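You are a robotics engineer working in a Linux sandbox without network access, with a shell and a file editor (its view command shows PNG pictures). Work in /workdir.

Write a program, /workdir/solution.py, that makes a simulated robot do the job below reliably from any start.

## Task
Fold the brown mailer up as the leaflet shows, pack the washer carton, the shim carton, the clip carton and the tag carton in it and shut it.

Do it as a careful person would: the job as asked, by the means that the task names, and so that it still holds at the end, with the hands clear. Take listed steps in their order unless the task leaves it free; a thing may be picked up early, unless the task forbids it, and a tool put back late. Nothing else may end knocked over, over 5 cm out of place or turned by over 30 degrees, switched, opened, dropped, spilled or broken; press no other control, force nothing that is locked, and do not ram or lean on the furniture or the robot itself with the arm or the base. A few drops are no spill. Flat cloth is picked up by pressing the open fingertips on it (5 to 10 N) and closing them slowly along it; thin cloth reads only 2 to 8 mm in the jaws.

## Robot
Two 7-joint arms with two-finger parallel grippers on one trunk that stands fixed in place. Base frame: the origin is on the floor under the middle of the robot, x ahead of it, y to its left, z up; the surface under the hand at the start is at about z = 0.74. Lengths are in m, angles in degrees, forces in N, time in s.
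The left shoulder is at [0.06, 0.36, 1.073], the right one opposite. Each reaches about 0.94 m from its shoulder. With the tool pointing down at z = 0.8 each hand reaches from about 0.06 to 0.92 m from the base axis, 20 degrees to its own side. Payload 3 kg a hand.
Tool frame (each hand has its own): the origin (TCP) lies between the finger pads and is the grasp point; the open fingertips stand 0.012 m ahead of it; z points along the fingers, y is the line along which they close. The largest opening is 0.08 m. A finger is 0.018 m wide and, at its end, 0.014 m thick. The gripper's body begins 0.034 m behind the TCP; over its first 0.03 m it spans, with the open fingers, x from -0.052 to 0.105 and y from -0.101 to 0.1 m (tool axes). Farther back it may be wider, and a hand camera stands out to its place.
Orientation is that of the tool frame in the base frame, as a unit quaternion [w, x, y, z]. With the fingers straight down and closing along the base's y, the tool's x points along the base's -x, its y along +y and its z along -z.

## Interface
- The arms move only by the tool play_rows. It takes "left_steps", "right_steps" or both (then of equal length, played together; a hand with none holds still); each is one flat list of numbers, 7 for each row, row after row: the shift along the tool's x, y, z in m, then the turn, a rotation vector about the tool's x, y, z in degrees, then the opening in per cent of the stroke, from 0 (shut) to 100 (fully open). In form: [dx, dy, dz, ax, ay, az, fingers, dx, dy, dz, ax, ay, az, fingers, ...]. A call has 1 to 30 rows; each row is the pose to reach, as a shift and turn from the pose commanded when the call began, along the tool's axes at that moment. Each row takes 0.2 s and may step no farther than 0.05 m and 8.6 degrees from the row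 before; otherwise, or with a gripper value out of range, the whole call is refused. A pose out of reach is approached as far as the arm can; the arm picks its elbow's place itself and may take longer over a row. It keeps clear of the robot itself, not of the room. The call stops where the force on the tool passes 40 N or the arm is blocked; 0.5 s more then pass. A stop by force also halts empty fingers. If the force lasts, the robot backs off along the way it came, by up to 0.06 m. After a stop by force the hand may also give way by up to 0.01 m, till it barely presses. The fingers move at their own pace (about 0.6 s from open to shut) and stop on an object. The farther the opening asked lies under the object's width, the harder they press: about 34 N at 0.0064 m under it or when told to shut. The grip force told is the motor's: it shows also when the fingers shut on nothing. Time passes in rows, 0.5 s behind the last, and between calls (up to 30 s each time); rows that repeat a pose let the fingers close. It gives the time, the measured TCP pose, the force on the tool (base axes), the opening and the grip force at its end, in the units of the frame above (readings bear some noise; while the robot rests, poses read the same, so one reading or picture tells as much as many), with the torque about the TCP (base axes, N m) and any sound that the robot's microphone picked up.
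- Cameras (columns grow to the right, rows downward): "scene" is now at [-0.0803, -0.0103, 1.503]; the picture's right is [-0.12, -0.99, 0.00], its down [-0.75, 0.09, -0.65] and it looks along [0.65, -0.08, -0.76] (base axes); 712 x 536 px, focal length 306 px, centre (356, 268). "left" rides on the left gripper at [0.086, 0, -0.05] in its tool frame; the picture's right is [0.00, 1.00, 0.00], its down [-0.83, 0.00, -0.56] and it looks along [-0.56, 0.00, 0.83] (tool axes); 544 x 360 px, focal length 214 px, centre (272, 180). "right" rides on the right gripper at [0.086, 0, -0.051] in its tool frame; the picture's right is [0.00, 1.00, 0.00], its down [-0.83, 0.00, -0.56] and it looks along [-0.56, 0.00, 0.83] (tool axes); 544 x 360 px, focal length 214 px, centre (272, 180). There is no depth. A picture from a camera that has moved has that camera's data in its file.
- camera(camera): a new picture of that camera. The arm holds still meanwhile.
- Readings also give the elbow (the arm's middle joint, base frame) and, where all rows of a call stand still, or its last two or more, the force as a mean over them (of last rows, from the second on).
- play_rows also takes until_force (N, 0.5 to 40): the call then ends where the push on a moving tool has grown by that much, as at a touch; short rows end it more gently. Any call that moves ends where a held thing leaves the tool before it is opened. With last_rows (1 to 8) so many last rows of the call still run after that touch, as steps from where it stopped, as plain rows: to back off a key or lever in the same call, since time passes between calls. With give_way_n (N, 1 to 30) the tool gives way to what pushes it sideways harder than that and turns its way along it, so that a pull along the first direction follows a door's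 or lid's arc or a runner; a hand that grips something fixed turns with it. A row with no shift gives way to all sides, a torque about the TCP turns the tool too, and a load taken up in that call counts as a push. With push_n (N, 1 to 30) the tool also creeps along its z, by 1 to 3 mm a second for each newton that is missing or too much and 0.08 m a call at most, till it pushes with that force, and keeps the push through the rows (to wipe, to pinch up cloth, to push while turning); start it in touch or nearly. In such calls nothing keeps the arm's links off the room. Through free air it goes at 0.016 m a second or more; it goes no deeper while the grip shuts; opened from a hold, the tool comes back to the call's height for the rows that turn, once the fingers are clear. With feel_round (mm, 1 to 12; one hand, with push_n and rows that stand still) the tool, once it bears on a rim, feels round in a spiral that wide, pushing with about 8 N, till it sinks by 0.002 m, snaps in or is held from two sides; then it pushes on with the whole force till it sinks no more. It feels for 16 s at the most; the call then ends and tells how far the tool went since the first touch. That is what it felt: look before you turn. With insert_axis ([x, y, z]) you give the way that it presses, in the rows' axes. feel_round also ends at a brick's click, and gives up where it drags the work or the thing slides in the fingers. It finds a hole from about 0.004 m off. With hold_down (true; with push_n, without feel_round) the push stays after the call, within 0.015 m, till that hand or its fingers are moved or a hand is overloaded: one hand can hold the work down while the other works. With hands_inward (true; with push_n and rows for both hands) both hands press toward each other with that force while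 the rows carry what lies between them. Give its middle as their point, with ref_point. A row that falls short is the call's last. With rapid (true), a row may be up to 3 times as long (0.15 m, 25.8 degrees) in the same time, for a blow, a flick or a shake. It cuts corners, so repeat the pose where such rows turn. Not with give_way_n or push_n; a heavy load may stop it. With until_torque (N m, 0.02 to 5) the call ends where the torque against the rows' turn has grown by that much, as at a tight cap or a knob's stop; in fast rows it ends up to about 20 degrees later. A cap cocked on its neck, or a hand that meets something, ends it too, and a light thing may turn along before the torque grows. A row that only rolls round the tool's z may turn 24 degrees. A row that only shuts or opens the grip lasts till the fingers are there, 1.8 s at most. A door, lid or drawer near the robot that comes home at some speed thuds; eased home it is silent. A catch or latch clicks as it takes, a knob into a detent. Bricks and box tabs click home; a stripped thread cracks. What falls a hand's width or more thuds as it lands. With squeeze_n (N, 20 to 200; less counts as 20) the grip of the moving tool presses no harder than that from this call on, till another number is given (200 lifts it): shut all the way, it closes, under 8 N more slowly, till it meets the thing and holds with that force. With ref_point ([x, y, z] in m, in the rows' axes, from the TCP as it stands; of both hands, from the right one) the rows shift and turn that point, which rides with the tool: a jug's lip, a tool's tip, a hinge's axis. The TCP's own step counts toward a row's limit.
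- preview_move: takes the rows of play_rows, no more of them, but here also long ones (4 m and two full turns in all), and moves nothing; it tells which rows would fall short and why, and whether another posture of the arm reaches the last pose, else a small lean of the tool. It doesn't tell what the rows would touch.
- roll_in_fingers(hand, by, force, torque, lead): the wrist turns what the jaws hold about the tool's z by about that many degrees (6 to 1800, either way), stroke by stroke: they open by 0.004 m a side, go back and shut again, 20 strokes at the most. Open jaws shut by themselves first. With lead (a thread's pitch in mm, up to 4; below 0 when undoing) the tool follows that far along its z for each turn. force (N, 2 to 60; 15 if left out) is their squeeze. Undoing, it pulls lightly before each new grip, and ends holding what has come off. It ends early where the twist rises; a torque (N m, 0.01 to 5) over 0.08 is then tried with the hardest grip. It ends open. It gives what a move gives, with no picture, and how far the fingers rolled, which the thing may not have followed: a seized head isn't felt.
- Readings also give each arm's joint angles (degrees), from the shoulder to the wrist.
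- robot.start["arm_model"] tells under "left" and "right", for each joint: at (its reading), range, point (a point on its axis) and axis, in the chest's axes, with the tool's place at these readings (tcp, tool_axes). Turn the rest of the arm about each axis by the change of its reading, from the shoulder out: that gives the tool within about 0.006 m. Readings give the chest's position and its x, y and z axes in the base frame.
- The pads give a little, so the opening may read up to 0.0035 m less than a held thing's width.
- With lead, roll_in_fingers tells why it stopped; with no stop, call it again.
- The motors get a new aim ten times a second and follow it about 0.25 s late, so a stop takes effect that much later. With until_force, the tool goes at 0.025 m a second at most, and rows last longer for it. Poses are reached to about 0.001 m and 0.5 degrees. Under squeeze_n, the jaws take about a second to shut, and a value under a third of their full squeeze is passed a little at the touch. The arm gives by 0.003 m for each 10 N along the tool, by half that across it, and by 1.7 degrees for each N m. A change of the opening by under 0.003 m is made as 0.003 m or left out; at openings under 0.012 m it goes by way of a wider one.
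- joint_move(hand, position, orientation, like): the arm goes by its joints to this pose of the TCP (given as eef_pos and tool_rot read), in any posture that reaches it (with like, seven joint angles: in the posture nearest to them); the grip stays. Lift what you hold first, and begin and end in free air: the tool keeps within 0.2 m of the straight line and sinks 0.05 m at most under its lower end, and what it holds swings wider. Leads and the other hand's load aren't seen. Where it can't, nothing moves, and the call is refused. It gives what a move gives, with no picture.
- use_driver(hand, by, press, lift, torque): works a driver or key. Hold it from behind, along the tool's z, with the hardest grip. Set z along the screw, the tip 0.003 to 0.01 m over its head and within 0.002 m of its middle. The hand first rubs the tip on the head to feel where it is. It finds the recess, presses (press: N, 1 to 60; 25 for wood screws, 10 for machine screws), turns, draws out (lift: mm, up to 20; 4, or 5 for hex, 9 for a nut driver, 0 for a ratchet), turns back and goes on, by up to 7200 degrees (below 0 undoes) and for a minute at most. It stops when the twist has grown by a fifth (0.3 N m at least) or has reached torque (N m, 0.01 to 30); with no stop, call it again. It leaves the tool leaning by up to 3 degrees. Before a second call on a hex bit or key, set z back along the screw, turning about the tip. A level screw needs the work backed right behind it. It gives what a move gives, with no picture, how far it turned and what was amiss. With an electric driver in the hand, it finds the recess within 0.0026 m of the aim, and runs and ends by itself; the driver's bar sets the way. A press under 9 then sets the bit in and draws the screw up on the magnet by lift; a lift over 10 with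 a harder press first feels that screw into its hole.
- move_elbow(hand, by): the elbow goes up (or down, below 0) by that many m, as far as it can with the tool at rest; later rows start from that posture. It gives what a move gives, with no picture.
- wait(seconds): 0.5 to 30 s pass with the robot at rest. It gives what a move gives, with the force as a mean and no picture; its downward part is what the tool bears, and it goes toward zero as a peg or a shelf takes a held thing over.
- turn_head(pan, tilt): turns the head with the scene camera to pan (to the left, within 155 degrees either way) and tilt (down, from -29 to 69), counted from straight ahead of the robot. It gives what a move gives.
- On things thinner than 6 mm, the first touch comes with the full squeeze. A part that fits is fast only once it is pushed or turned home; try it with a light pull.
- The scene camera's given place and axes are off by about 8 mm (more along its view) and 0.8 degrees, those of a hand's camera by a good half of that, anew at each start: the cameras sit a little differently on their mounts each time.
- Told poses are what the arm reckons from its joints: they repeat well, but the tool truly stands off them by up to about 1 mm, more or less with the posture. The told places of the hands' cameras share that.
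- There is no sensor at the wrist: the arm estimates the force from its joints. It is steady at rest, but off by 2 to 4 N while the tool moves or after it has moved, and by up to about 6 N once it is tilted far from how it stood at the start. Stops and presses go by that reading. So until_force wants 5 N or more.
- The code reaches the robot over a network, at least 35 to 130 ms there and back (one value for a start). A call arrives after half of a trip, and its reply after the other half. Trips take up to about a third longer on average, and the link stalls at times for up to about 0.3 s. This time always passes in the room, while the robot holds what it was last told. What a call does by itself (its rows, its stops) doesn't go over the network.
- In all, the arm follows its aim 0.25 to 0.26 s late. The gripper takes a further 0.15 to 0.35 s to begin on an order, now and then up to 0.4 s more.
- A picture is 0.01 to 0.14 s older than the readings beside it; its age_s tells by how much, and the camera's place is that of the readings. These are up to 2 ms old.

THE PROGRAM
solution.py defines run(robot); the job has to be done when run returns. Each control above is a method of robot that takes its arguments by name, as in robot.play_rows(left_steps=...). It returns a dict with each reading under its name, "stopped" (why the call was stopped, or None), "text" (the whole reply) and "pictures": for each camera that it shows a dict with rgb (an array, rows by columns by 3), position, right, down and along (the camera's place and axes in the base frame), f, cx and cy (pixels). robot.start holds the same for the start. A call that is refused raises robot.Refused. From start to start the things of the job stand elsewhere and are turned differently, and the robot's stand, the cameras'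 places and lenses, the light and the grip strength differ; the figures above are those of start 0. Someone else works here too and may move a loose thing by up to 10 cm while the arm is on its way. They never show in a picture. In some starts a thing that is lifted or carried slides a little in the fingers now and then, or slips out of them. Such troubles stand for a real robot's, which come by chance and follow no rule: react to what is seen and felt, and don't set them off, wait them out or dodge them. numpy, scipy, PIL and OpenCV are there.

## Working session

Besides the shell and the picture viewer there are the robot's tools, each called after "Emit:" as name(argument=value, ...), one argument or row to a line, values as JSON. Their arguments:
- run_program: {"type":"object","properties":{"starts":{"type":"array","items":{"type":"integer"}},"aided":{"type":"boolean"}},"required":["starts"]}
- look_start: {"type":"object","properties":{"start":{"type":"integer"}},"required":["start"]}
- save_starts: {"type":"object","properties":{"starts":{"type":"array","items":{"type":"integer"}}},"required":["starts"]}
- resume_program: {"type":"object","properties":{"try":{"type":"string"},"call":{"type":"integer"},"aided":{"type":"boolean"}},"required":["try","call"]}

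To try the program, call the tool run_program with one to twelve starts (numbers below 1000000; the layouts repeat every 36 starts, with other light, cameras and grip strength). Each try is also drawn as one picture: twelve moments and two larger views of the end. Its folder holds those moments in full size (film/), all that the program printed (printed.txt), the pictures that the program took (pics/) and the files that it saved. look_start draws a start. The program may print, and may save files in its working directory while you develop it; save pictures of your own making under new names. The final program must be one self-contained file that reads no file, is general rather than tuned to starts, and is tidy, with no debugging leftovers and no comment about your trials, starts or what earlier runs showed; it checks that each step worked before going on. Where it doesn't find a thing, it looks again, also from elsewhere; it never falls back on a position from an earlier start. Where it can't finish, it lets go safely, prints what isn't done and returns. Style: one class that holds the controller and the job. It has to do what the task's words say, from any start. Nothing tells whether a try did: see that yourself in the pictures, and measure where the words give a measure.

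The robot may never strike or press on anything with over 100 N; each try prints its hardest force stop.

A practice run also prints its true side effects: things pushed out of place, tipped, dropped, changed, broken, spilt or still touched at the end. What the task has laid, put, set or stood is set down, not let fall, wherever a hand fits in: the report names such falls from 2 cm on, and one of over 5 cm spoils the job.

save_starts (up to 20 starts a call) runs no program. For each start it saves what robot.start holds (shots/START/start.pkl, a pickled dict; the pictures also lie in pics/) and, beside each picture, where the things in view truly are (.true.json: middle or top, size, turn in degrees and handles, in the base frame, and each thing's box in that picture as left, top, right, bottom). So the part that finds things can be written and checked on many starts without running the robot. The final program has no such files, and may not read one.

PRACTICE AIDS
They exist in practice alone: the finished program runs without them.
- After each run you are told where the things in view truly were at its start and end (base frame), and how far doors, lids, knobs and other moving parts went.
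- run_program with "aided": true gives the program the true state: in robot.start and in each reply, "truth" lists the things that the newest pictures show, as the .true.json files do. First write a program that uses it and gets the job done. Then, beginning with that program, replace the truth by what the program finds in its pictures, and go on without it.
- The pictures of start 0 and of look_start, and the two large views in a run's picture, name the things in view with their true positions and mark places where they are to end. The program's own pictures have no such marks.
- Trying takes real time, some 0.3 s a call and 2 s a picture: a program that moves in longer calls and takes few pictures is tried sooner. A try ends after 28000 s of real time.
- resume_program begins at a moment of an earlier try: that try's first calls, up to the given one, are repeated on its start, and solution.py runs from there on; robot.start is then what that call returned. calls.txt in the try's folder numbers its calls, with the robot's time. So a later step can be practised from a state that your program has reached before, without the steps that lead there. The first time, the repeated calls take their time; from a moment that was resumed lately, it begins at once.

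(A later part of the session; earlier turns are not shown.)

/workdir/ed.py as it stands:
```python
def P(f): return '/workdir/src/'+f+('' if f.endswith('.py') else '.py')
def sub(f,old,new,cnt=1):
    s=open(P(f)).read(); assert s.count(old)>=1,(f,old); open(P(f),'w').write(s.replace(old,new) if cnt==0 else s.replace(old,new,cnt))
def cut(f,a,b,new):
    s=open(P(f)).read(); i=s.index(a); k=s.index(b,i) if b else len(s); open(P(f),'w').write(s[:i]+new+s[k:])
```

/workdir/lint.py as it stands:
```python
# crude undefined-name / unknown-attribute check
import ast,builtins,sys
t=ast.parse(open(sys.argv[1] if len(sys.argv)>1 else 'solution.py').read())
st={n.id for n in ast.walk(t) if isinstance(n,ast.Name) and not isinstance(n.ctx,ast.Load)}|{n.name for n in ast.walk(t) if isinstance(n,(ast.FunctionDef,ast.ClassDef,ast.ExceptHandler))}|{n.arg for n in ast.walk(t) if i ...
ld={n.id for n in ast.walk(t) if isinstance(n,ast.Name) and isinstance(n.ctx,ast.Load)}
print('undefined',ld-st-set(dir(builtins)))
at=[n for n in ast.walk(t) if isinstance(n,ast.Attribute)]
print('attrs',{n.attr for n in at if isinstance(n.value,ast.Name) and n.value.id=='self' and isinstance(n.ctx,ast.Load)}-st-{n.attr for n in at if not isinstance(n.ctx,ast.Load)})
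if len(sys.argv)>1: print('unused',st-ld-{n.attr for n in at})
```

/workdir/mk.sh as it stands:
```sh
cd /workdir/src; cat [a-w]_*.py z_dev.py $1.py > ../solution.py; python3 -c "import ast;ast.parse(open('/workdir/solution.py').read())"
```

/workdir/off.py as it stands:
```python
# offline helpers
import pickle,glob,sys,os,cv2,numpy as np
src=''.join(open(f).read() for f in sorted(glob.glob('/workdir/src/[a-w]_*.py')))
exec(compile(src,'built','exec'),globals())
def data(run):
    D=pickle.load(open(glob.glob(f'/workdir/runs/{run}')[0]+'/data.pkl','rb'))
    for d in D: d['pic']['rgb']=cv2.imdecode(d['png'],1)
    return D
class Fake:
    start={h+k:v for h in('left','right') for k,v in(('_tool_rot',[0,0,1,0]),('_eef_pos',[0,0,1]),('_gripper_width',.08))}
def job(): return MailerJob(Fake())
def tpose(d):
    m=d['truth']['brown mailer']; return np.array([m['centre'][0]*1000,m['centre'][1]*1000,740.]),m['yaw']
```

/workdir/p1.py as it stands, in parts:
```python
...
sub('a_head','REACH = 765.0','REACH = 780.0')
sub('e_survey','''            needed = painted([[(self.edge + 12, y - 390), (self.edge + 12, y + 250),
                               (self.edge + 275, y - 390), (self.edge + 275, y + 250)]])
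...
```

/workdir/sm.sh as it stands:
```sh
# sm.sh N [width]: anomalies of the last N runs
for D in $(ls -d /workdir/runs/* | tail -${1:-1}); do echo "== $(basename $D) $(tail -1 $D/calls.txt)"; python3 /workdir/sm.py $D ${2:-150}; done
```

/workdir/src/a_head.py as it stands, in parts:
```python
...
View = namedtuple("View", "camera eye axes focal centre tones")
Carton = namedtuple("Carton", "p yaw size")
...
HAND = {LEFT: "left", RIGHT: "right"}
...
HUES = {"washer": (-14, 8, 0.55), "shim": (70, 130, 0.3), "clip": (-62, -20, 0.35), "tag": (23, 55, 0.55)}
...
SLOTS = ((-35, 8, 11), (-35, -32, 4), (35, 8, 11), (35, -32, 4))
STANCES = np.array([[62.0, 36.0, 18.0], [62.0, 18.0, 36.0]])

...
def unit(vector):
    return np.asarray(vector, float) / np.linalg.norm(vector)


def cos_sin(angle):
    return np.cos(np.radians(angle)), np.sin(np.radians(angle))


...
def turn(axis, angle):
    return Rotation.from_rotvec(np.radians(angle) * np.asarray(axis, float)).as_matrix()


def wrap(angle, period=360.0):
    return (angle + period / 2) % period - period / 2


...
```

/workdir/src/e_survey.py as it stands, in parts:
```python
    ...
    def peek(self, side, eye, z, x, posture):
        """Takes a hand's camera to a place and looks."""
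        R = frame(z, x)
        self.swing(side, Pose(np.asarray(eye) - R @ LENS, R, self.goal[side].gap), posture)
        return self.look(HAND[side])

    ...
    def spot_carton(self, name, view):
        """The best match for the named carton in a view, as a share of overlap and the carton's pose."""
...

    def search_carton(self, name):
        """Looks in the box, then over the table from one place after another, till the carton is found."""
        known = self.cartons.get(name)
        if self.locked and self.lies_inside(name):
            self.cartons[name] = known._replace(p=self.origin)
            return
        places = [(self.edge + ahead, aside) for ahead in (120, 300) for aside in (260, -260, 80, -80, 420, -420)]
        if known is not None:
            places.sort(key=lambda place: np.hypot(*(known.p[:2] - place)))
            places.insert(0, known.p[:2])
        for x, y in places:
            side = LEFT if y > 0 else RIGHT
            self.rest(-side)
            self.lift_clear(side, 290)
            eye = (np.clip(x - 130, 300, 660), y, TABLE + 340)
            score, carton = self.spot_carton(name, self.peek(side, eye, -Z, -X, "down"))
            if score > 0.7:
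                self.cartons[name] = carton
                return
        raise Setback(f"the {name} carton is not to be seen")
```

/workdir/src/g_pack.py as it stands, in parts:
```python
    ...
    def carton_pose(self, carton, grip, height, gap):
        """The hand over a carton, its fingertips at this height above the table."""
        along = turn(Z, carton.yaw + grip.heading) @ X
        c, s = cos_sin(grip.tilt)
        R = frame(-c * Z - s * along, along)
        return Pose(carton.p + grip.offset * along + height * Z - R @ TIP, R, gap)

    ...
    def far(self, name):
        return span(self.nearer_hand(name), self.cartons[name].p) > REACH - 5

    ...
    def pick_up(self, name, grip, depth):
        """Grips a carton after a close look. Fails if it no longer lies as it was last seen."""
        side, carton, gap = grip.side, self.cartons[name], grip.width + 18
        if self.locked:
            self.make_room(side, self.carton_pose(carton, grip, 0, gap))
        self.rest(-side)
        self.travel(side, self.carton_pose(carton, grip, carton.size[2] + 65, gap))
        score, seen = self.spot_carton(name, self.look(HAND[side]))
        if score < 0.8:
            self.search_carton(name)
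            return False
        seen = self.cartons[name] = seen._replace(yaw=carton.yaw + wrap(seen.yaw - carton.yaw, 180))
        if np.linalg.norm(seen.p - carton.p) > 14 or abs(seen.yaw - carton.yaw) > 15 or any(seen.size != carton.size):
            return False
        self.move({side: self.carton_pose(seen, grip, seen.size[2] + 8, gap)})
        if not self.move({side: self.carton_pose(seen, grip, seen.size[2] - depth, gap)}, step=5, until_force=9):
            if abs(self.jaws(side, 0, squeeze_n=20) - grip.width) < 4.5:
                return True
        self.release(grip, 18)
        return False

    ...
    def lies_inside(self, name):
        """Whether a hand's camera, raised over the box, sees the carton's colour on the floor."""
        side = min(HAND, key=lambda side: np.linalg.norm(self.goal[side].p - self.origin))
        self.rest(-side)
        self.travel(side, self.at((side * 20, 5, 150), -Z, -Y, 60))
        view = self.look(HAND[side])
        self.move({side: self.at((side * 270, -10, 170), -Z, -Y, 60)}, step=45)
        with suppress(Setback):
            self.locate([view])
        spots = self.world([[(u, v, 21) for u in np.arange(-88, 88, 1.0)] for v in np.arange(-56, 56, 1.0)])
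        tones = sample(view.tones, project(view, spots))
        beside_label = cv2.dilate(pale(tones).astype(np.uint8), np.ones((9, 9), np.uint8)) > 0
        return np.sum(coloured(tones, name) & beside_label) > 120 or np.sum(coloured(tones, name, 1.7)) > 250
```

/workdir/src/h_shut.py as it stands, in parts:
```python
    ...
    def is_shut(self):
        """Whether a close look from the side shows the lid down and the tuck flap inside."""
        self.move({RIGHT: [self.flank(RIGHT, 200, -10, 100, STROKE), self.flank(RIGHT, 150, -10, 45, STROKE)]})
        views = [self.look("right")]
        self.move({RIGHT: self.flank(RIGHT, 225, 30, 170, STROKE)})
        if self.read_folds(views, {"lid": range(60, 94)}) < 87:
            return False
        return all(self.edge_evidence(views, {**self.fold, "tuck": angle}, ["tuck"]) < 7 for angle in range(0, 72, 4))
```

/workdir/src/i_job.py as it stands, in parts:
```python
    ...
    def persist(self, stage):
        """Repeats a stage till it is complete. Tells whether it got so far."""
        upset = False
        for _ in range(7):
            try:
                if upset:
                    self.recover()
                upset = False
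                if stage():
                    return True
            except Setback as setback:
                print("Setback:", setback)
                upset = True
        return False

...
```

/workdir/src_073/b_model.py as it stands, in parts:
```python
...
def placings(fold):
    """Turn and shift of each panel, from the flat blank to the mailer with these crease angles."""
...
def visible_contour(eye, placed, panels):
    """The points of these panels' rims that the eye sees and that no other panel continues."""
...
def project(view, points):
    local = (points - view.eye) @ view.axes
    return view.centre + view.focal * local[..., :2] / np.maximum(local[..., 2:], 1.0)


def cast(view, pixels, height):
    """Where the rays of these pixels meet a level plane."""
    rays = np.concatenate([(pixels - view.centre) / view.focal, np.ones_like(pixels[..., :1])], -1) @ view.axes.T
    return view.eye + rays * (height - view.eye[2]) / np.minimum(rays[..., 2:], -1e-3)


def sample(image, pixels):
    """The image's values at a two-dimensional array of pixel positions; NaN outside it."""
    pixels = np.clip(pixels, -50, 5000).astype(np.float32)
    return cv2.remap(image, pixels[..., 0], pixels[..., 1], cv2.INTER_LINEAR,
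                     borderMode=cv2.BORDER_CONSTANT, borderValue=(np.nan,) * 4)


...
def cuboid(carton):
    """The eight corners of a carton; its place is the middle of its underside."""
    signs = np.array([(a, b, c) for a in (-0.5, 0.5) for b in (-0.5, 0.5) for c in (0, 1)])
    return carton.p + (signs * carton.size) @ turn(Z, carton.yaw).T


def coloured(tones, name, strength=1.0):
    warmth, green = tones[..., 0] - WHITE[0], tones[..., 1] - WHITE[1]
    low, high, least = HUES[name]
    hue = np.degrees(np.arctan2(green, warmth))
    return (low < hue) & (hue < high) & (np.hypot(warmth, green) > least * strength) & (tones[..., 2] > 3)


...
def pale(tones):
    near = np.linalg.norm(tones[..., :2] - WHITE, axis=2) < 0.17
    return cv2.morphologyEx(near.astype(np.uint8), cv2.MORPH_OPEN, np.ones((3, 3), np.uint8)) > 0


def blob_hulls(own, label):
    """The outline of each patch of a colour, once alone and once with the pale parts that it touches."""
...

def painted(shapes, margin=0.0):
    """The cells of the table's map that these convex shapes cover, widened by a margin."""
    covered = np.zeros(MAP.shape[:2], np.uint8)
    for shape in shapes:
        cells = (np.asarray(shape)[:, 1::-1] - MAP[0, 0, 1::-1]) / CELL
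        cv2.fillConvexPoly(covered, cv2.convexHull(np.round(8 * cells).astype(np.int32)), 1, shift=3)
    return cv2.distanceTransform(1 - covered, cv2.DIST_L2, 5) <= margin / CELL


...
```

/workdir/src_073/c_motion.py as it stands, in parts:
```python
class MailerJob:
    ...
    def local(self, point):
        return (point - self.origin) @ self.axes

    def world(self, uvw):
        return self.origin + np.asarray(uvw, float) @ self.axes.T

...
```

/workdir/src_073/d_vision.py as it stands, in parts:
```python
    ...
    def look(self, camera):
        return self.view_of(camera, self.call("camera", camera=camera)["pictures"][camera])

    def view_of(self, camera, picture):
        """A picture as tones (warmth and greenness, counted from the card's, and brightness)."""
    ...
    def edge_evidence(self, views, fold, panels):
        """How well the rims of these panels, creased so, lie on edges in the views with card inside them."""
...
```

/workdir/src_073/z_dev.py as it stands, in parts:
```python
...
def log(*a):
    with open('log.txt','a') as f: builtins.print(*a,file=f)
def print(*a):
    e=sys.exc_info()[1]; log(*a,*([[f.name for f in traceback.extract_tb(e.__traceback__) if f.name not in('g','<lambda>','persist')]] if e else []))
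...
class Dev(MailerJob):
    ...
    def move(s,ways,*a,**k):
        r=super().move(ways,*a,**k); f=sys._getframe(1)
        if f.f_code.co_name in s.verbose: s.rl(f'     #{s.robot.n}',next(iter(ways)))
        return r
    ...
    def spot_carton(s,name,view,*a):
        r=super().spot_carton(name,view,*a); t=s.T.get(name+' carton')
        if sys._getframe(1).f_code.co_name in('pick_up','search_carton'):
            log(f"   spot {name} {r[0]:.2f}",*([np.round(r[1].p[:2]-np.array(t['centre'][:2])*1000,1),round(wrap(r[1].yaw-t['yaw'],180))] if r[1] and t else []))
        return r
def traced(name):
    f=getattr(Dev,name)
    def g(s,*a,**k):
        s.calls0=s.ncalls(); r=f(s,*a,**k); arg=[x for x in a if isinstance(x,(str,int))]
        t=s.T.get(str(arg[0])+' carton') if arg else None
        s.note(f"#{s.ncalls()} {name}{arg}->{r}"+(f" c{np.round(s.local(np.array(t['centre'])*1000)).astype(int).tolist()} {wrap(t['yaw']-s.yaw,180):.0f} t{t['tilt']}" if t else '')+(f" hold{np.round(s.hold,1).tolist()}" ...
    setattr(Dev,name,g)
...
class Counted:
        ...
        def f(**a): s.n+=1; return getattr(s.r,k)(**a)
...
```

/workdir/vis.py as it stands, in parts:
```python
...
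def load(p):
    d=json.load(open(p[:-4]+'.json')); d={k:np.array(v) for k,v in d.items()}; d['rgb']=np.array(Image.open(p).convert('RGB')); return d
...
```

```bash
cd /workdir; sh sm.sh 4 170; tail -22 runs/074_start52/log.txt | cut -c1-200
```

```text
== 074_start39 590 1108.2 s joint_move
lock1 #156 True rwt=90 | lock-1 #206 True lwt=88 rwt=90 | stow washer #234 c[-36, 13, 12] 0 t0 m[-1, -4, 1] | 461 #248 slide_box[]->None | m[1, -2, 1] -0 t0 lbe=90 liw=92 low=90 lwt=87 rbe=90 riw=89 row=90 rwt=90 | stow tag #267 c[-36, -33, 12] 0 t0 m[0, -3, 1] | stow shim #286 c[35, 16, 12] 0 t0 m[0, -4, 1] | stow clip #304 c[34, -31, 12] 0 t0 m[-1, -3, 1] | 588 #323 slide_box[]->None | m[1, -3, 1] 0 t0 lbe=90 liw=92 low=90 lwt=87 rbe=90 riw=90 row=90 rwt=89 | shut #414  | shut #421 llw=99 l=92 rlw=98 tf=88 | read lid 86/92 | read lid 90/92 | shut #448 llw=99 l=92 rlw=98 tf=88 | read lid 86/92 | read lid 89/92 | shut #475 llw=99 l=92 rlw=98 tf=88 | read lid 86/92 | read lid 90/92 | shut #502 llw=99 l=92 rlw=98 tf=88 | read lid 86/92 | read lid 89/92 | shut #529 llw=99 l=92 rlw=98 tf=88 | read lid 86/92 | read lid 90/92 | shut #555 llw=99 l=92 rlw=98 tf=88 | read lid 86/92 | read lid 90/92 | shut #582 llw=99 l=92 rlw=98 tf=88 | STAGE 14 False #583 | Not done: shutting the lid
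  least agree 51
== 074_start52 364 681.8 s joint_move
lock1 #172 True rwt=88 | lock-1 #226 True lwt=89 rwt=88 | stow clip #256 c[258, -7, 9] -3 t0 m[1, -1, 1] | stow clip #265 c[264, -68, 9] -4 t0 m[1, -1, 1] | stow clip #270 c[264, -68, 9] -4 t0 m[1, -1, 1] | stow clip #287 c[-35, 20, 12] -0 t0 m[0, -1, 1] | stow shim #306 c[-36, -30, 12] 0 t0 m[0, -2, 1] | stow tag #324 c[36, 21, 12] 0 t0 m[0, -1, 1] | stow washer #330 c[-327, 194, 9] 89 t0 m[0, -1, 1] | stow washer #335 c[-327, 194, 9] 89 t0 m[0, -1, 1] | stow washer #340 c[-327, 194, 9] 89 t0 m[0, -1, 1] | stow washer #345 c[-327, 194, 9] 89 t0 m[0, -1, 1] | stow washer #350 c[-327, 194, 9] 89 t0 m[0, -1, 1] | stow washer #355 c[-327, 194, 9] 89 t0 m[0, -1, 1] | stow washer #360 c[-327, 194, 9] 89 t0 m[0, -1, 1] | STAGE 11 False #360 | Not done: packing the fourth carton; folding the tuck flap; folding the lid's wings; shutting the lid
  least agree 51
== 074_start57 625 1179.1 s joint_move
lock1 #178 True rwt=89 | lock-1 #228 True lwt=88 rwt=89 | stow shim #256 c[-36, 17, 12] 1 t0 m[-1, -3, 1] | stow clip #276 c[201, -3, 9] 0 t0 m[-1, -2, 1] | 528 #289 slide_box[]->None | m[-1, -3, 1] 0 t0 lbe=90 liw=92 low=90 lwt=87 rbe=90 riw=90 row=90 rwt=89 | stow clip #307 c[-37, -30, 12] -1 t0 m[-2, -3, 1] | stow washer #326 c[34, 18, 12] 1 t0 m[0, -4, 1] | stow tag #347 c[264, 143, 9] -0 t0 m[-1, -3, 1] | stow tag #363 c[34, -30, 12] -1 t0 m[-2, -2, 1] |    note #400 fold_wing: {'the left wrist leant on something, up to 4 N': ''} | shut #455  | shut #461 llw=99 l=92 rlw=99 tf=88 | read lid 86/92 | read lid 90/92 | shut #487 llw=99 l=92 rlw=99 tf=88 | read lid 86/92 | read lid 90/92 | shut #513 llw=99 l=92 rlw=99 tf=88 | read lid 86/92 | read lid 90/92 | shut #539 llw=99 l=92 rlw=99 tf=88 | read lid 86/92 | read lid 90/92 | shut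 #565 llw=99 l=92 rlw=99 tf=88 | read lid 86/92 | read lid 90/92 | shut #591 llw=99 l=92 rlw=99 tf=88 | read lid 86/92 | read lid 90/92 | shut #617 llw=99 l=92 rlw=99 tf=88 | STAGE 14 False #618 | Not done: shutting the lid
  least agree 52
== 074_start70 587 1123.4 s joint_move
lock1 #171 True rwt=88 | lock-1 #233 True lwt=86 rwt=88 | stow tag #262 c[-35, 18, 12] 1 t0 m[0, -1, 1] | stow washer #281 c[-36, -31, 12] 1 t0 m[0, -2, 1] | stow shim #298 c[33, 17, 12] -0 t0 m[0, -2, 1] | stow clip #316 c[36, -26, 12] -0 t0 m[0, -1, 1] | shut #408  | shut #415 llw=100 l=92 rlw=99 tf=88 | read lid 86/92 | read lid 90/92 | shut #442 llw=100 l=92 rlw=99 | read lid 86/92 | read lid 90/92 | shut #469 llw=100 l=92 rlw=99 | read lid 86/92 | read lid 90/92 | shut #497 llw=100 l=92 rlw=99 | read lid 86/92 | read lid 90/92 | shut #525 llw=100 l=91 rlw=99 tf=88 | read lid 86/91 | read lid 90/91 | shut #552 llw=100 l=92 rlw=99 | read lid 86/92 | read lid 90/92 | shut #579 llw=100 l=92 rlw=99 | STAGE 14 False #580 | Not done: shutting the lid
  least agree 49
   spot washer 0.83 [ -7.1 -15.4] 11
627 #330 stow['washer', 35, -32]->None c[-327, 194, 9] 89 t0 | m[0, -1, 1] 0 t0 bw=90 liw=91 low=90 lwt=89 l=-19 rwt=88
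   locate 3.2 bare/agree 0/201 err[0.4, 3.1] 0.0
   spot washer 0.85 [ 2.6 -1.9] 0
635 #335 stow['washer', 35, -32]->None c[-327, 194, 9] 89 t0 | m[0, -1, 1] 0 t0 bw=90 liw=91 low=90 lwt=89 l=-19 rwt=88
   locate 3.5 bare/agree 0/200 err[0.4, 3.5] -0.0
   spot washer 0.83 [ -6.8 -15. ] 11
643 #340 stow['washer', 35, -32]->None c[-327, 194, 9] 89 t0 | m[0, -1, 1] 0 t0 bw=90 liw=91 low=90 lwt=89 l=-19 rwt=88
   locate 3.1 bare/agree 0/201 err[0.5, 3.0] 0.0
   spot washer 0.85 [ 2.7 -1.5] 0
651 #345 stow['washer', 35, -32]->None c[-327, 194, 9] 89 t0 | m[0, -1, 1] 0 t0 bw=90 liw=91 low=90 lwt=89 l=-19 rwt=88
   locate 3.3 bare/agree 0/200 err[0.5, 3.3] -0.0
   spot washer 0.83 [ -6.8 -15.4] 11
658 #350 stow['washer', 35, -32]->None c[-327, 194, 9] 89 t0 | m[0, -1, 1] 0 t0 bw=90 liw=91 low=90 lwt=89 l=-19 rwt=88
   locate 2.9 bare/agree 0/200 err[0.4, 3.0] -0.1
   spot washer 0.86 [ 2.9 -1.7] 0
666 #355 stow['washer', 35, -32]->None c[-327, 194, 9] 89 t0 | m[0, -1, 1] 0 t0 bw=90 liw=91 low=90 lwt=89 l=-19 rwt=88
   locate 3.2 bare/agree 0/200 err[0.4, 3.2] -0.0
   spot washer 0.83 [ -6.9 -15. ] 11
674 #360 stow['washer', 35, -32]->None c[-327, 194, 9] 89 t0 | m[0, -1, 1] 0 t0 bw=90 liw=91 low=90 lwt=89 l=-19 rwt=88
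STAGE 11 False #360
Not done: packing the fourth carton; folding the tuck flap; folding the lid's wings; shutting the lid
```

```bash
cd /workdir && cat shw.py ovl.py | head -40; python3 - <<'EOF'
from off import *
for r in('074_start52','074_start70'):
    D=data(r); print(r,[(i,d['n'],d['tag'].split('<')[0][:9]) for i,d in enumerate(D)][-32:] )
EOF
sed -n '/STAGE 7/,/STAGE 8/p' runs/074_start52/log.txt | cut -c1-150
```

```text
# shw.py RUN cols scale idx... : montage of the logged looks -> m1.png
from off import *
D=data(sys.argv[1]); cols=int(sys.argv[2]); sc=float(sys.argv[3])
ims=[]
for i in sys.argv[4:]:
    crop=None
    if ':' in i: i,c=i.split(':'); crop=list(map(int,c.split(',')))
    d=D[int(i)]; m=d['pic']['rgb'][...,::-1]
    if crop: m=m[crop[1]:crop[3],crop[0]:crop[2]]
    m=cv2.resize(m,None,fx=sc,fy=sc,interpolation=cv2.INTER_CUBIC).copy(); cv2.putText(m,f"{i} #{d['n']} {d['tag'][:22]}",(3,12),0,.4,(0,255,255)); ims.append(m)
h=max(m.shape[0] for m in ims); w=max(m.shape[1] for m in ims)
W=np.zeros((h*((len(ims)+cols-1)//cols),w*cols,3),np.uint8)
for k,m in enumerate(ims): W[k//cols*h:k//cols*h+m.shape[0],k%cols*w:k%cols*w+m.shape[1]]=m
cv2.imwrite('m1.png',W)
# ovl.py out cols scale RUN:idx ... : logged looks with the model's silhouette (true pose) drawn in
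from off import *
ims=[]; cols=int(sys.argv[1]); sc=float(sys.argv[2]); C={}
for a in sys.argv[3:]:
    r,i=a.split(':'); D=C.setdefault(r,None) or data(r); C[r]=D; d=D[int(i)]
    j=job(); j.tint[d['cam']]=d['tint']; j.mount[d['cam']]=d['mount']; j.origin,j.yaw=d['origin'],d['yaw']; j.fold=d['fold']; j.locked=d['locked']
    v=j.view_of(d['cam'],d['pic']); m=cv2.resize(d['pic']['rgb'][...,::-1],None,fx=sc,fy=sc,interpolation=cv2.INTER_CUBIC).copy()
    sure={n for n,(R,_) in placings(j.fold).items() if R[2,2]>.9999 or n in j.locked}
    P,O=silhouette(j.local(v.eye),j.fold,sure); px,N,t=j.across(v,P,O,np.array([-4.0])); b=blue(t[:,0])
    for p,k in zip(px,b):
        if np.all(np.abs(p)<2000): cv2.circle(m,tuple(((p+.5)*sc).astype(int)),1,(0,0,255) if k else (0,255,0),-1)
    cv2.putText(m,f"{a} {d['tag'][:10]}",(3,12),0,.4,(0,255,255)); ims.append(m)
h=max(m.shape[0] for m in ims); w=max(m.shape[1] for m in ims)
W=np.zeros((h*((len(ims)+cols-1)//cols),w*cols,3),np.uint8)
for k,m in enumerate(ims): W[k//cols*h:k//cols*h+m.shape[0],k%cols*w:k%cols*w+m.shape[1]]=m
cv2.imwrite('m1.png',W)
074_start52 [(31, 234, 'size_up'), (32, 239, 'stow'), (33, 242, 'pick_up'), (34, 252, 'lies_insi'), (35, 256, 'peek'), (36, 257, 'stow'), (37, 260, 'pick_up'), (38, 266, 'stow'), (39, 270, 'pick_up'), (40, 271, 'stow'), (41, 275, 'pick_up'), (42, 286, 'lies_insi'), (43, 290, 'stow'), (44, 293, 'pick_up'), (45, 305, 'lies_insi'), (46, 309, 'stow'), (47, 312, 'pick_up'), (48, 323, 'lies_insi'), (49, 327, 'stow'), (50, 330, 'pick_up'), (51, 331, 'stow'), (52, 335, 'pick_up'), (53, 336, 'stow'), (54, 340, 'pick_up'), (55, 341, 'stow'), (56, 345, 'pick_up'), (57, 346, 'stow'), (58, 350, 'pick_up'), (59, 351, 'stow'), (60, 355, 'pick_up'), (61, 356, 'stow'), (62, 360, 'pick_up')]
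074_start70 [(55, 364, 'size_up'), (56, 379, 'inspect'), (57, 381, 'inspect'), (58, 382, 'size_up'), (59, 384, 'inspect'), (60, 386, 'inspect'), (61, 387, 'size_up'), (62, 403, 'inspect'), (63, 418, 'inspect'), (64, 420, 'inspect'), (65, 421, 'size_up'), (66, 423, 'is_shut'), (67, 445, 'inspect'), (68, 447, 'inspect'), (69, 448, 'size_up'), (70, 450, 'is_shut'), (71, 472, 'inspect'), (72, 474, 'inspect'), (73, 475, 'size_up'), (74, 477, 'is_shut'), (75, 501, 'inspect'), (76, 503, 'inspect'), (77, 504, 'size_up'), (78, 506, 'is_shut'), (79, 528, 'inspect'), (80, 530, 'inspect'), (81, 531, 'size_up'), (82, 533, 'is_shut'), (83, 555, 'inspect'), (84, 557, 'inspect'), (85, 558, 'size_up'), (86, 560, 'is_shut')]
STAGE 7 True #238
   locate 2.9 bare/agree 0/202 err[0.7, 4.4] -0.5
   spot clip 0.96 [-0.5  0.6] 1
   note #246 carry: {'stopped in row 21 (right hand)': 'the held thing left the tool'}
   locate 1.1 bare/agree 0/174 err[-0.6, 1.1] -0.6
   spot clip 0.96 [0.2 1.7] -1
509 #256 stow['clip', -35, 8]->None c[258, -7, 9] -3 t0 | m[1, -1, 1] 1 t0 bw=89 fw=90 l=-19 rbe=90 riw=91 row=90 rwt=88
   locate 3.5 bare/agree 0/201 err[0.7, 4.3] -0.6
   spot clip 0.95 [-0.1  1.6] -2
523 #265 stow['clip', -35, 8]->None c[264, -68, 9] -4 t0 | m[1, -1, 1] 1 t0 fw=90 l=-19 rbe=90 riw=91 row=90 rwt=88
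   locate 3.7 bare/agree 0/202 err[0.8, 4.3] -0.5
   spot clip 0.97 [0.8 1.2] 0
527 #270 stow['clip', -35, 8]->None c[264, -68, 9] -4 t0 | m[1, -1, 1] 1 t0 bw=89 fw=90 rbe=90 riw=91 row=90 rwt=88
   locate 3.9 bare/agree 0/202 err[0.8, 4.3] -0.4
   spot clip 0.94 [0.3 1.3] -1
   locate 0.9 bare/agree 0/183 err[-0.2, 1.2] 0.2
554 #287 stow['clip', -35, 8]->None c[-35, 20, 12] -0 t0 | m[0, -1, 1] -0 t0 l=-19 rbe=90 riw=91 row=90 rwt=88
STAGE 8 True #287
```

```bash
cd /workdir && python3 shw.py 074_start52 2 1 60 62 && cp m1.png m2.png && cat > t18.py <<'EOF'
from off import *
ims=[]
for r,i in(('074_start70',66),('074_start57',-1)):
    d=data(r)[i]; j=job(); j.tint[d['cam']]=d['tint']; j.mount[d['cam']]=d['mount']; j.origin,j.yaw=d['origin'],d['yaw']; j.fold={**d['fold'],'lid':90}
    v=j.view_of(d['cam'],d['pic']); E={a:j.edge_evidence([v],{**j.fold,'tuck':a},['tuck']) for a in range(0,92,4)}
    print({a:round(float(e),1) for a,e in E.items()})
    m=cv2.resize(d['pic']['rgb'][...,::-1],None,fx=1.3,fy=1.3,interpolation=cv2.INTER_CUBIC).copy()
    for a,c in((max(E,key=E.get),(0,0,255)),(30,(0,255,0))):
        P,O=visible_contour(j.local(v.eye),placings({**j.fold,'tuck':a}),['tuck'])
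        for p in project(v,j.world(P)): cv2.circle(m,tuple(((p+.5)*1.3).astype(int)),1,c,-1)
    ims.append(m)
cv2.imwrite('m1.png',np.hstack(ims))
EOF
python3 t18.py
```

```text
{0: 1.2, 4: 1.9, 8: -1.2, 12: -3.1, 16: -3.7, 20: -3.5, 24: -6.6, 28: -7.5, 32: -8.1, 36: -9.9, 40: -9.6, 44: -7.1, 48: -5.8, 52: -10.9, 56: 5.0, 60: -2.4, 64: 13.4, 68: 14.4, 72: 14.2, 76: 14.4, 80: 14.7, 84: 15.0, 88: 15.0}
{0: -5.3, 4: 4.3, 8: -0.3, 12: -2.4, 16: -0.9, 20: -2.0, 24: -1.3, 28: -3.7, 32: -5.4, 36: -5.0, 40: -5.8, 44: -6.7, 48: -4.0, 52: -2.7, 56: 6.1, 60: 14.3, 64: 13.8, 68: 15.3, 72: 14.7, 76: 14.2, 80: 13.6, 84: 13.7, 88: 13.8}
```

View /workdir/m2.png

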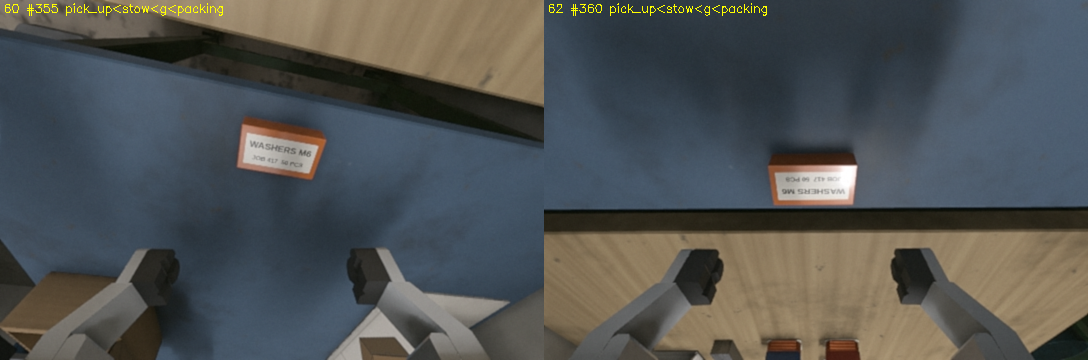

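View /workdir/m1.png

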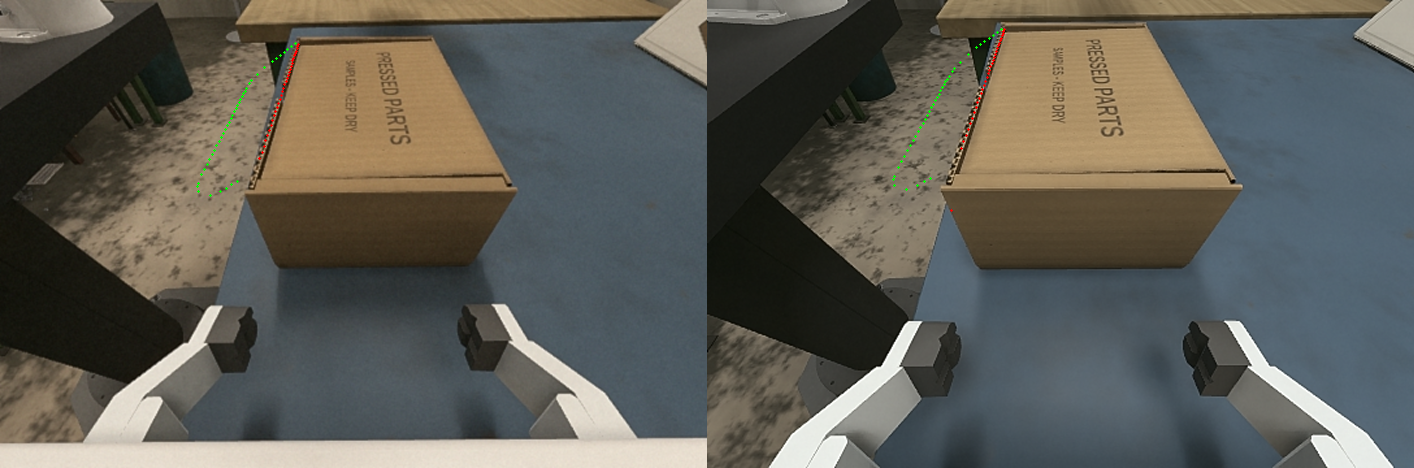

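```bash
cd /workdir && cat > cm.py <<'EOF'
# cm.py name RUN:idx ... : colour masks and hulls of a carton
from off import *
ims=[]
for a in sys.argv[2:]:
    r,i=a.split(':'); d=data(r)[int(i)]; j=job(); j.tint[d['cam']]=d['tint']; j.mount[d['cam']]=d['mount']
    v=j.view_of(d['cam'],d['pic']); own,label=coloured(v.tones,sys.argv[1]),pale(v.tones)
    t=d['truth'][sys.argv[1]+' carton']; c=project(v,np.array(t['centre'])*1000).astype(int)
    m=d['pic']['rgb'][...,::-1].copy(); k=m//3; k[label]=(255,255,255); k[own]=(0,0,255)
    x0,y0=np.clip(c-(75,60),0,(544-150,360-120)); f=lambda z:cv2.resize(z[y0:y0+120,x0:x0+150],None,fx=2.5,fy=2.5,interpolation=cv2.INTER_NEAREST)
    m,k=f(m),f(k)
    for h in blob_hulls(own,label): cv2.polylines(k,[((h[:,0]-(x0,y0)+.5)*2.5).astype(np.int32)],True,(0,255,0))
    ims.append(np.vstack([m,k]))
cv2.imwrite('m1.png',np.hstack(ims))
EOF
python3 cm.py washer 074_start52:60 074_start52:62; cp m1.png m2.png; python3 cm.py clip 073_start26:52 074_start52:33; python3 -c "
import cv2,numpy as np;cv2.imwrite('m1.png',np.hstack([cv2.imread('m2.png'),cv2.imread('m1.png')]))"
```

```text
(no output)
```

View /workdir/m1.png

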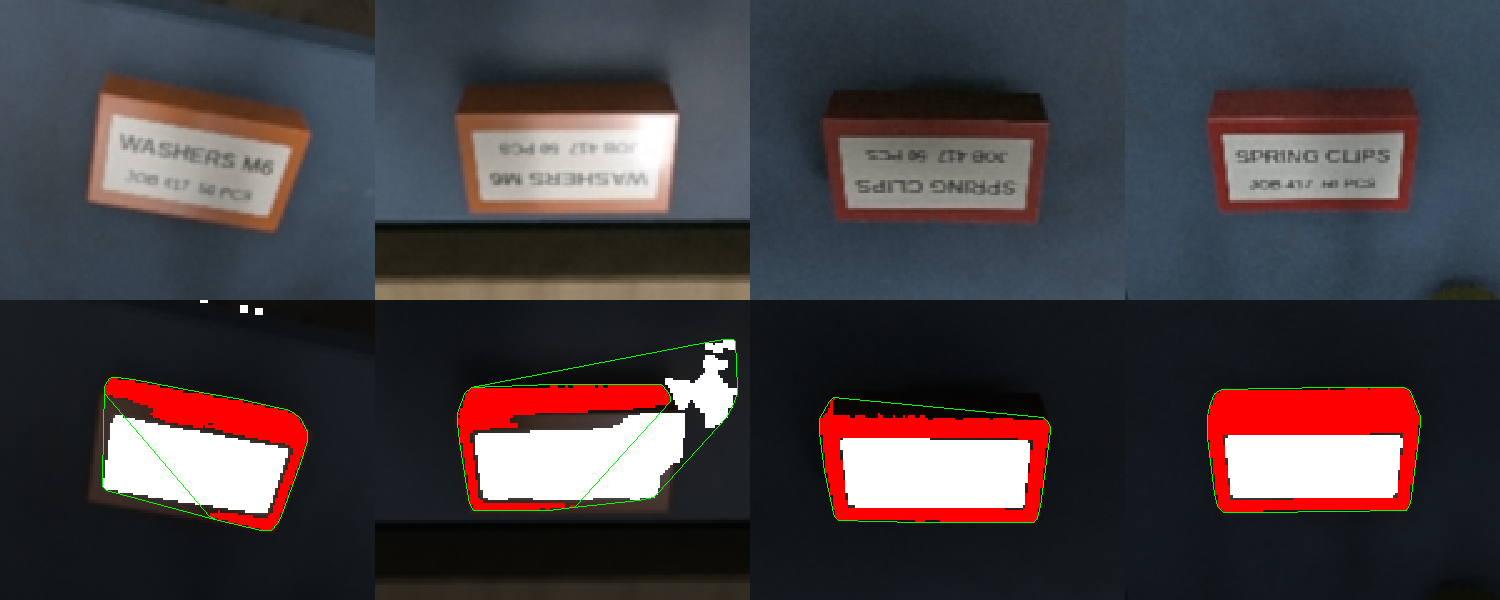

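```bash
cd /workdir && cat > p3.py <<'EOF'
from ed import *
sub('h_shut','["tuck"]) < 7 for angle in range(0, 72, 4))','["tuck"]) < 9 for angle in range(0, 50, 4))')
sub('a_head','STANCES = ','LABEL = np.array([52.0, 26.0, 18.0])\nSTANCES = ')
sub('b_model','def painted(','''def coloured_border(view, carton):
    """Points on a carton's outline and on its label's, and the step in the picture toward its colour at each."""
    points, steps = [], []
    rings = [(cuboid(carton), 2.0), (cuboid(carton._replace(size=LABEL))[1::2], -2.0)]
    for corners, inwards in rings[:1 + (carton.size[2] == LABEL[2])]:
        ring = corners[cv2.convexHull(project(view, corners).astype(np.float32), returnPoints=False)[:, 0]]
        for a, b in zip(ring, np.roll(ring, -1, axis=0)):
            count, run = int(np.linalg.norm(b - a) / 4), unit(project(view, b) - project(view, a))
            points += list(np.linspace(a, b, count + 2)[1:-1])
            steps += [inwards * np.array([-run[1], run[0]])] * count
    return np.array(points), np.array(steps)


def trace_carton(name, view, carton):
    """Fits a carton near its expected place to the edges of its colour. Tells the share found and the carton."""
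    tinge = view.tones[..., :2] @ np.float32(cos_sin(np.mean(HUES[name][:2])))
    for shift, swivel, count in ((18, 15, 23), (2, 2, 9)):
        points, steps = coloured_border(view, carton)
        shifts = np.array([(x, y, 0) for x, y in product(np.linspace(-shift, shift, count), repeat=2)])
        yaws = np.linspace(-swivel, swivel, 11)
        scores = []
        for yaw in yaws:
            pixels = project(view, (points - carton.p) @ turn(Z, yaw).T + carton.p + shifts[:, None])
            rise = np.nan_to_num(sample(tinge, pixels + steps) - sample(tinge, pixels - steps))
            scores.append(np.tanh(rise / 0.25).mean(axis=1))
        score = np.max(scores)
        best, spot = np.nonzero(np.array(scores) >= score - 0.02)
        carton = carton._replace(p=carton.p + shifts[spot].mean(axis=0), yaw=carton.yaw + yaws[best].mean())
    return score, carton


def painted(''')
EOF
python3 p3.py; cat > t19.py <<'EOF'
from off import *
import off,time
rng=np.random.default_rng(0); V=[]
for r in sorted(glob.glob('runs/068*')+glob.glob('runs/07[234]*')):
    for i,d in enumerate(data(r[5:])):
        if not d['tag'].startswith('pick_up'): continue
        j=job(); j.tint[d['cam']]=d['tint']; j.mount[d['cam']]=d['mount']; v=j.view_of(d['cam'],d['pic'])
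        aim=cast(v,v.centre[None],749.)[0]
        C=[(np.linalg.norm(np.array(d['truth'][n+' carton']['centre'])*1000-aim),n) for n in HUES if n+' carton' in d['fresh']]
        if not C or min(C)[0]>60: continue
        n=min(C)[1]; t=d['truth'][n+' carton']; V.append((r[5:],i,n,v,Carton(np.array([t['centre'][0]*1000,t['centre'][1]*1000,740.]),t['yaw'],STANCES[0])))
print(len(V))
for lab in((52,26),(52,24),(54,28),(50,26),(54,26),(52,28)):
    off.LABEL[:2]=lab; print(lab,np.mean([trace_carton(n,v,c)[0] for _,_,n,v,c in V[::5]]).round(3))
pickle.dump([(a,b,n,tuple(v),tuple(c)) for a,b,n,v,c in V],open('/tmp/pick.pkl','wb'))
EOF
python3 t19.py
```

```text
132
(52, 26) 0.951
(52, 24) 0.953
(54, 28) 0.928
(50, 26) 0.939
(54, 26) 0.95
(52, 28) 0.93
```

```bash
cd /workdir && sed -i 's/LABEL = np.array(\[52.0, 26.0, 18.0\])/LABEL = np.array([53.0, 25.0, 18.0])/' src/a_head.py && cat > t20.py <<'EOF'
from off import *
import time
V=[(a,b,n,View(*v),Carton(*c)) for a,b,n,v,c in pickle.load(open('/tmp/pick.pkl','rb'))]
rng=np.random.default_rng(0); E=[]; t0=time.time(); far=[]
for r,i,n,v,c in V:
    s,k=trace_carton(n,v,c._replace(p=c.p+[*rng.uniform(-14,14,2),0],yaw=c.yaw+rng.uniform(-12,12)))
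    e=[s,*(k.p-c.p)[:2],wrap(k.yaw-c.yaw,180)]; E.append(e)
    if s<.8 or np.hypot(*e[1:3])>4.2 or abs(e[3])>3: print(r,i,n,np.round(e,2))
    a=rng.uniform(0,6.3); far.append(trace_carton(n,v,c._replace(p=c.p+rng.uniform(28,60)*np.array([np.cos(a),np.sin(a),0]),yaw=c.yaw+rng.uniform(-12,12)))[0])
E=np.array(E); print((time.time()-t0)/len(V)/2,E.mean(0).round(2),E.std(0).round(2),np.sort(far)[-6:].round(2))
EOF
python3 t20.py
```

```text
068_start33 32 washer [ 0.93  4.08 -1.86 -1.28]
068_start7 33 shim [ 0.71 -0.2   2.   -0.02]
072_start21 36 shim [ 0.73 -0.13  2.94 -0.68]
072_start9 40 shim [ 0.7   1.43 -0.05  0.01]
0.07725726293795036 [ 0.95  0.36 -0.28 -0.1 ] [0.07 1.17 1.55 0.54] [0.51 0.52 0.53 0.55 0.57 0.59]
```

```bash
cd /workdir && sed -i 's|np.tanh(rise / 0.25)|np.tanh(rise / 0.15)|' src/b_model.py && python3 t20.py && cat > p4.py <<'EOF'
from ed import *
cut('g_pack','        score, seen = self.spot_carton(name, self.look(HAND[side]))','        self.move({side: self.carton_pose(seen, grip, seen.size[2] + 8, gap)})','''        view = self.look(HAND[side])
        share, seen = trace_carton(name, view, carton)
        if share < 0.65 or np.linalg.norm(seen.p - carton.p) > 14:
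            if not self.note_carton(name, view):
                self.search_carton(name)
            return False
        self.cartons[name] = seen
''')
sub('e_survey','''    def search_carton(self, name):''','''    def note_carton(self, name, view):
        """Notes where a carton lies if this view shows it. Tells whether it does."""
        overlap, carton = self.spot_carton(name, view)
        if overlap < 0.6:
            return False
        share, traced = trace_carton(name, view, carton)
        if share > 0.65 or overlap > 0.75:
            self.cartons[name] = traced if share > 0.65 else carton
        return share > 0.65 or overlap > 0.75

    def search_carton(self, name):''')
sub('e_survey','''            score, carton = self.spot_carton(name, self.peek(side, eye, -Z, -X, "down"))
            if score > 0.7:
                self.cartons[name] = carton
                return
''','''            if self.note_carton(name, self.peek(side, eye, -Z, -X, "down")):
                return
''')
EOF
python3 p4.py; cat > t21.py <<'EOF'
# trace on far views (survey and peek)
from off import *
E=[]
for r in sorted(glob.glob('runs/07[234]*')):
    D=data(r[5:]); M={}
    for d in D[7:]: M.setdefault(d['cam'],(d['tint'],d['mount']))
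    for i,d in enumerate(D):
        if not d['tag'].startswith('peek'): continue
        j=job(); j.tint[d['cam']],j.mount[d['cam']]=M[d['cam']]; v=j.view_of(d['cam'],d['pic']); j.edge=350; j.left=470
        for n in HUES:
            if n+' carton' not in d['fresh']: continue
            t=d['truth'][n+' carton']; p=np.array(t['centre'])*1000
            o,c=j.spot_carton(n,v)
            if o<.6: continue
            s,k=trace_carton(n,v,c); E.append([o,s,np.hypot(*(c.p-p)[:2]),np.hypot(*(k.p-p)[:2]),abs(wrap(c.yaw-t['yaw'],180)),abs(wrap(k.yaw-t['yaw'],180))])
            if (s>.65 and E[-1][3]>6) or (s<=.65 and o>.75 and E[-1][2]>8): print(r,i,n,np.round(E[-1],2))
E=np.array(E); print(len(E),np.percentile(E,[5,50,95,100],axis=0).round(2))
EOF
python3 t21.py
```

```text
068_start33 32 washer [ 0.97  4.07 -1.86 -0.61]
072_start9 40 shim [0.78 1.36 0.03 0.18]
0.08679571928399982 [ 0.98  0.33 -0.25 -0.12] [0.04 1.17 1.53 0.55] [0.52 0.54 0.54 0.56 0.58 0.58]
runs/072_start16 3 shim [0.95 1.   5.65 6.42 0.22 0.  ]
runs/072_start21 1 tag [0.75 0.83 2.7  8.29 2.77 3.05]
runs/072_start21 2 tag [0.63 0.84 4.61 7.37 8.55 1.16]
runs/072_start23 2 clip [ 0.92  0.91  3.58 10.76  2.39  2.38]
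runs/072_start23 2 tag [ 0.84  0.79  3.72 11.13  0.39  1.04]
runs/072_start23 5 washer [ 0.7   0.86  4.81 10.96  2.32  0.62]
runs/072_start9 1 clip [0.95 0.98 3.21 7.07 1.2  1.22]
runs/072_start9 2 clip [0.94 0.95 3.9  9.33 0.83 2.1 ]
runs/072_start9 4 clip [0.88 0.85 3.07 6.16 0.37 2.3 ]
runs/073_start12 1 clip [0.94 0.98 3.2  6.54 0.51 1.27]
runs/073_start12 2 clip [0.91 0.94 4.27 8.45 2.33 0.71]
runs/073_start12 2 tag [0.83 0.86 4.41 8.95 7.82 1.22]
runs/073_start12 3 tag [0.8  0.7  4.35 6.37 2.34 0.22]
runs/073_start12 4 clip [0.87 0.88 2.77 6.84 2.89 4.32]
runs/073_start12 5 washer [ 0.73  0.8   5.83 11.28 19.26  4.56]
runs/073_start12 6 washer [0.81 0.83 4.74 7.17 5.48 2.98]
runs/073_start16 3 shim [0.96 1.   6.39 6.35 0.19 0.57]
runs/073_start26 1 clip [0.94 0.98 3.03 6.79 0.05 2.47]
runs/073_start26 2 clip [ 0.92  0.89  5.57 12.72  2.44  1.73]
runs/073_start26 2 tag [ 0.66  0.81  3.89 11.7   3.9   4.04]
runs/073_start26 4 clip [0.91 0.96 4.35 9.41 2.27 2.02]
runs/073_start26 5 washer [ 0.76  0.86  4.46  7.35 15.52  1.03]
runs/073_start26 6 tag [0.95 0.96 5.1  7.99 0.7  1.46]
runs/073_start34 2 clip [ 0.73  0.82  6.4  13.3   5.44  0.49]
runs/073_start34 2 tag [0.93 0.86 3.08 8.18 2.23 4.86]
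runs/073_start34 19 clip [ 0.86  0.77  6.48 15.05  7.71  1.17]
runs/073_start34 19 tag [ 0.83  0.71  1.89 13.54  0.28  0.15]
runs/073_start34 22 washer [0.71 0.82 0.58 6.   0.59 0.3 ]
runs/073_start34 23 washer [0.91 1.   5.03 6.25 3.94 0.03]
runs/073_start34 32 clip [ 0.88  0.77  5.4  14.18  5.91  0.46]
runs/073_start34 32 tag [ 0.85  0.74  1.11 11.69  0.61  3.48]
runs/073_start34 35 washer [0.83 0.85 3.34 7.54 1.38 1.34]
runs/073_start34 46 clip [ 0.85  0.78  8.5  15.49  9.24  0.57]
runs/073_start34 46 tag [ 0.79  0.73  6.22 14.42  0.05  0.11]
runs/073_start34 49 washer [0.75 0.77 2.45 8.22 1.07 0.15]
runs/073_start34 50 washer [0.92 1.   5.55 7.02 3.45 0.51]
runs/073_start34 59 clip [ 0.89  0.78  6.03 14.31  6.4   1.33]
runs/073_start34 59 tag [ 0.82  0.71  1.81 13.29  0.75  0.5 ]
runs/073_start34 61 tag [0.94 1.   4.24 6.27 0.51 0.95]
runs/073_start34 62 washer [0.74 0.79 1.8  7.24 1.74 0.01]
runs/073_start34 62 shim [0.67 0.71 4.18 6.99 1.56 1.91]
runs/073_start34 63 washer [0.91 1.   7.05 8.1  3.84 0.77]
runs/073_start34 72 clip [ 0.87  0.78  7.71 14.97 11.16  1.14]
runs/073_start34 72 tag [ 0.82  0.7   3.83 13.17  3.52  4.14]
runs/073_start34 75 washer [0.84 0.85 2.4  6.15 3.29 1.28]
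runs/073_start34 85 clip [ 0.87  0.77  6.17 14.17  7.06  1.51]
runs/073_start34 85 tag [ 0.8   0.73  3.07 13.06  2.47  0.17]
runs/073_start34 88 washer [0.76 0.85 2.03 7.98 1.69 0.17]
runs/073_start34 88 shim [0.66 0.73 3.67 6.39 1.24 2.3 ]
runs/074_start39 2 clip [ 0.86  0.85  4.59 10.09  4.3   1.9 ]
runs/074_start39 2 tag [0.6  0.89 2.35 6.4  1.79 0.24]
runs/074_start39 5 washer [ 0.78  0.89  6.99 10.42 12.39  0.93]
runs/074_start52 2 clip [0.7  0.91 3.45 6.93 2.6  1.13]
runs/074_start52 3 shim [0.94 0.99 7.25 6.9  0.45 0.46]
runs/074_start57 2 tag [0.77 0.94 3.39 6.66 9.69 0.45]
runs/074_start57 8 tag [0.87 0.87 4.74 8.97 0.42 2.35]
runs/074_start70 2 clip [0.79 0.87 3.19 8.07 3.24 1.74]
runs/074_start70 4 washer [0.87 0.9  4.71 6.19 5.93 0.62]
288 [[6.7000e-01 6.1000e-01 8.5000e-01 1.4100e+00 6.0000e-02 8.0000e-02]
 [9.2000e-01 9.8000e-01 3.1600e+00 3.9500e+00 1.2100e+00 6.4000e-01]
 [9.7000e-01 1.0000e+00 9.1800e+00 1.2940e+01 1.1510e+01 5.2500e+00]
 [9.9000e-01 1.0000e+00 1.1427e+02 1.2432e+02 8.5440e+01 8.2610e+01]]
```

```bash
cd /workdir && cat > p5.py <<'EOF'
from ed import *
cut('e_survey','        overlap, carton = self.spot_carton(name, view)\n        if overlap < 0.6','    def search_carton','''        overlap, carton = self.spot_carton(name, view)
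        if overlap > 0.7:
            self.cartons[name] = carton
        return overlap > 0.7

''')
cut('g_pack','        view = self.look(HAND[side])\n        share, seen','        self.move({side: self.carton_pose(seen, grip, seen.size[2] + 8, gap)})','''        view = self.look(HAND[side])
        share, seen = trace_carton(name, view, carton)
        if share < 0.65:
            if not self.note_carton(name, view):
                self.search_carton(name)
            return False
        self.cartons[name] = seen
        if np.linalg.norm(seen.p - carton.p) > 14:
            return False
''')
sub('i_job','for _ in range(7):','for _ in range(9):')
sub('z_dev',"in('pick_up','search_carton'):","in('note_carton',):")
sub('z_dev',"def traced(name):","""_tc=trace_carton
def trace_carton(name,view,carton):
    r=_tc(name,view,carton); t=sys._getframe(1).f_locals['self'].T.get(name+' carton')
    log(f"   spot {name} {r[0]:.2f} traced",*([np.round(r[1].p[:2]-np.array(t['centre'][:2])*1000,1),round(wrap(r[1].yaw-t['yaw'],180))] if t else [])); return r
def traced(name):""")
EOF
python3 p5.py; sed -i 's/            if (s>.65 and.*/            if E[-1][2]>14: print(r,i,n,np.round(E[-1],2),np.round(c.p),p)/' t21.py; python3 t21.py | cut -c1-150; sh mk.sh x2; python3 lint.py
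```

```text
runs/072_start21 1 shim [ 0.73  0.67 15.53  3.76  1.05  2.28] [469. 166. 740.] [459. 178. 749.]
runs/072_start9 1 tag [ 0.66  0.52 14.18 17.24 68.14 82.61] [ 591. -364.  740.] [ 586. -351.  749.]
runs/072_start9 3 tag [ 0.62  0.55 21.98  5.77  1.56  1.58] [ 583. -329.  740.] [ 586. -351.  749.]
runs/072_start9 4 washer [ 0.64  0.42 14.3  14.83 85.44 77.61] [594. 296. 740.] [585. 307. 749.]
runs/073_start34 58 tag [ 0.67  0.46 14.53  5.11 38.09 22.15] [ 600. -349.  740.] [ 596. -363.  749.]
runs/073_start34 84 tag [ 0.67  0.47 14.45  4.79 38.04 21.65] [ 600. -349.  740.] [ 596. -363.  749.]
runs/074_start52 2 tag [  0.65   0.39 114.27 124.32  44.02  48.1 ] [ 586. -486.  740.] [ 656. -395.  749.]
288 [[6.7000e-01 6.1000e-01 8.5000e-01 1.4100e+00 6.0000e-02 8.0000e-02]
 [9.2000e-01 9.8000e-01 3.1600e+00 3.9500e+00 1.2100e+00 6.4000e-01]
 [9.7000e-01 1.0000e+00 9.1800e+00 1.2940e+01 1.1510e+01 5.2500e+00]
 [9.9000e-01 1.0000e+00 1.1427e+02 1.2432e+02 8.5440e+01 8.2610e+01]]
undefined set()
attrs set()
```

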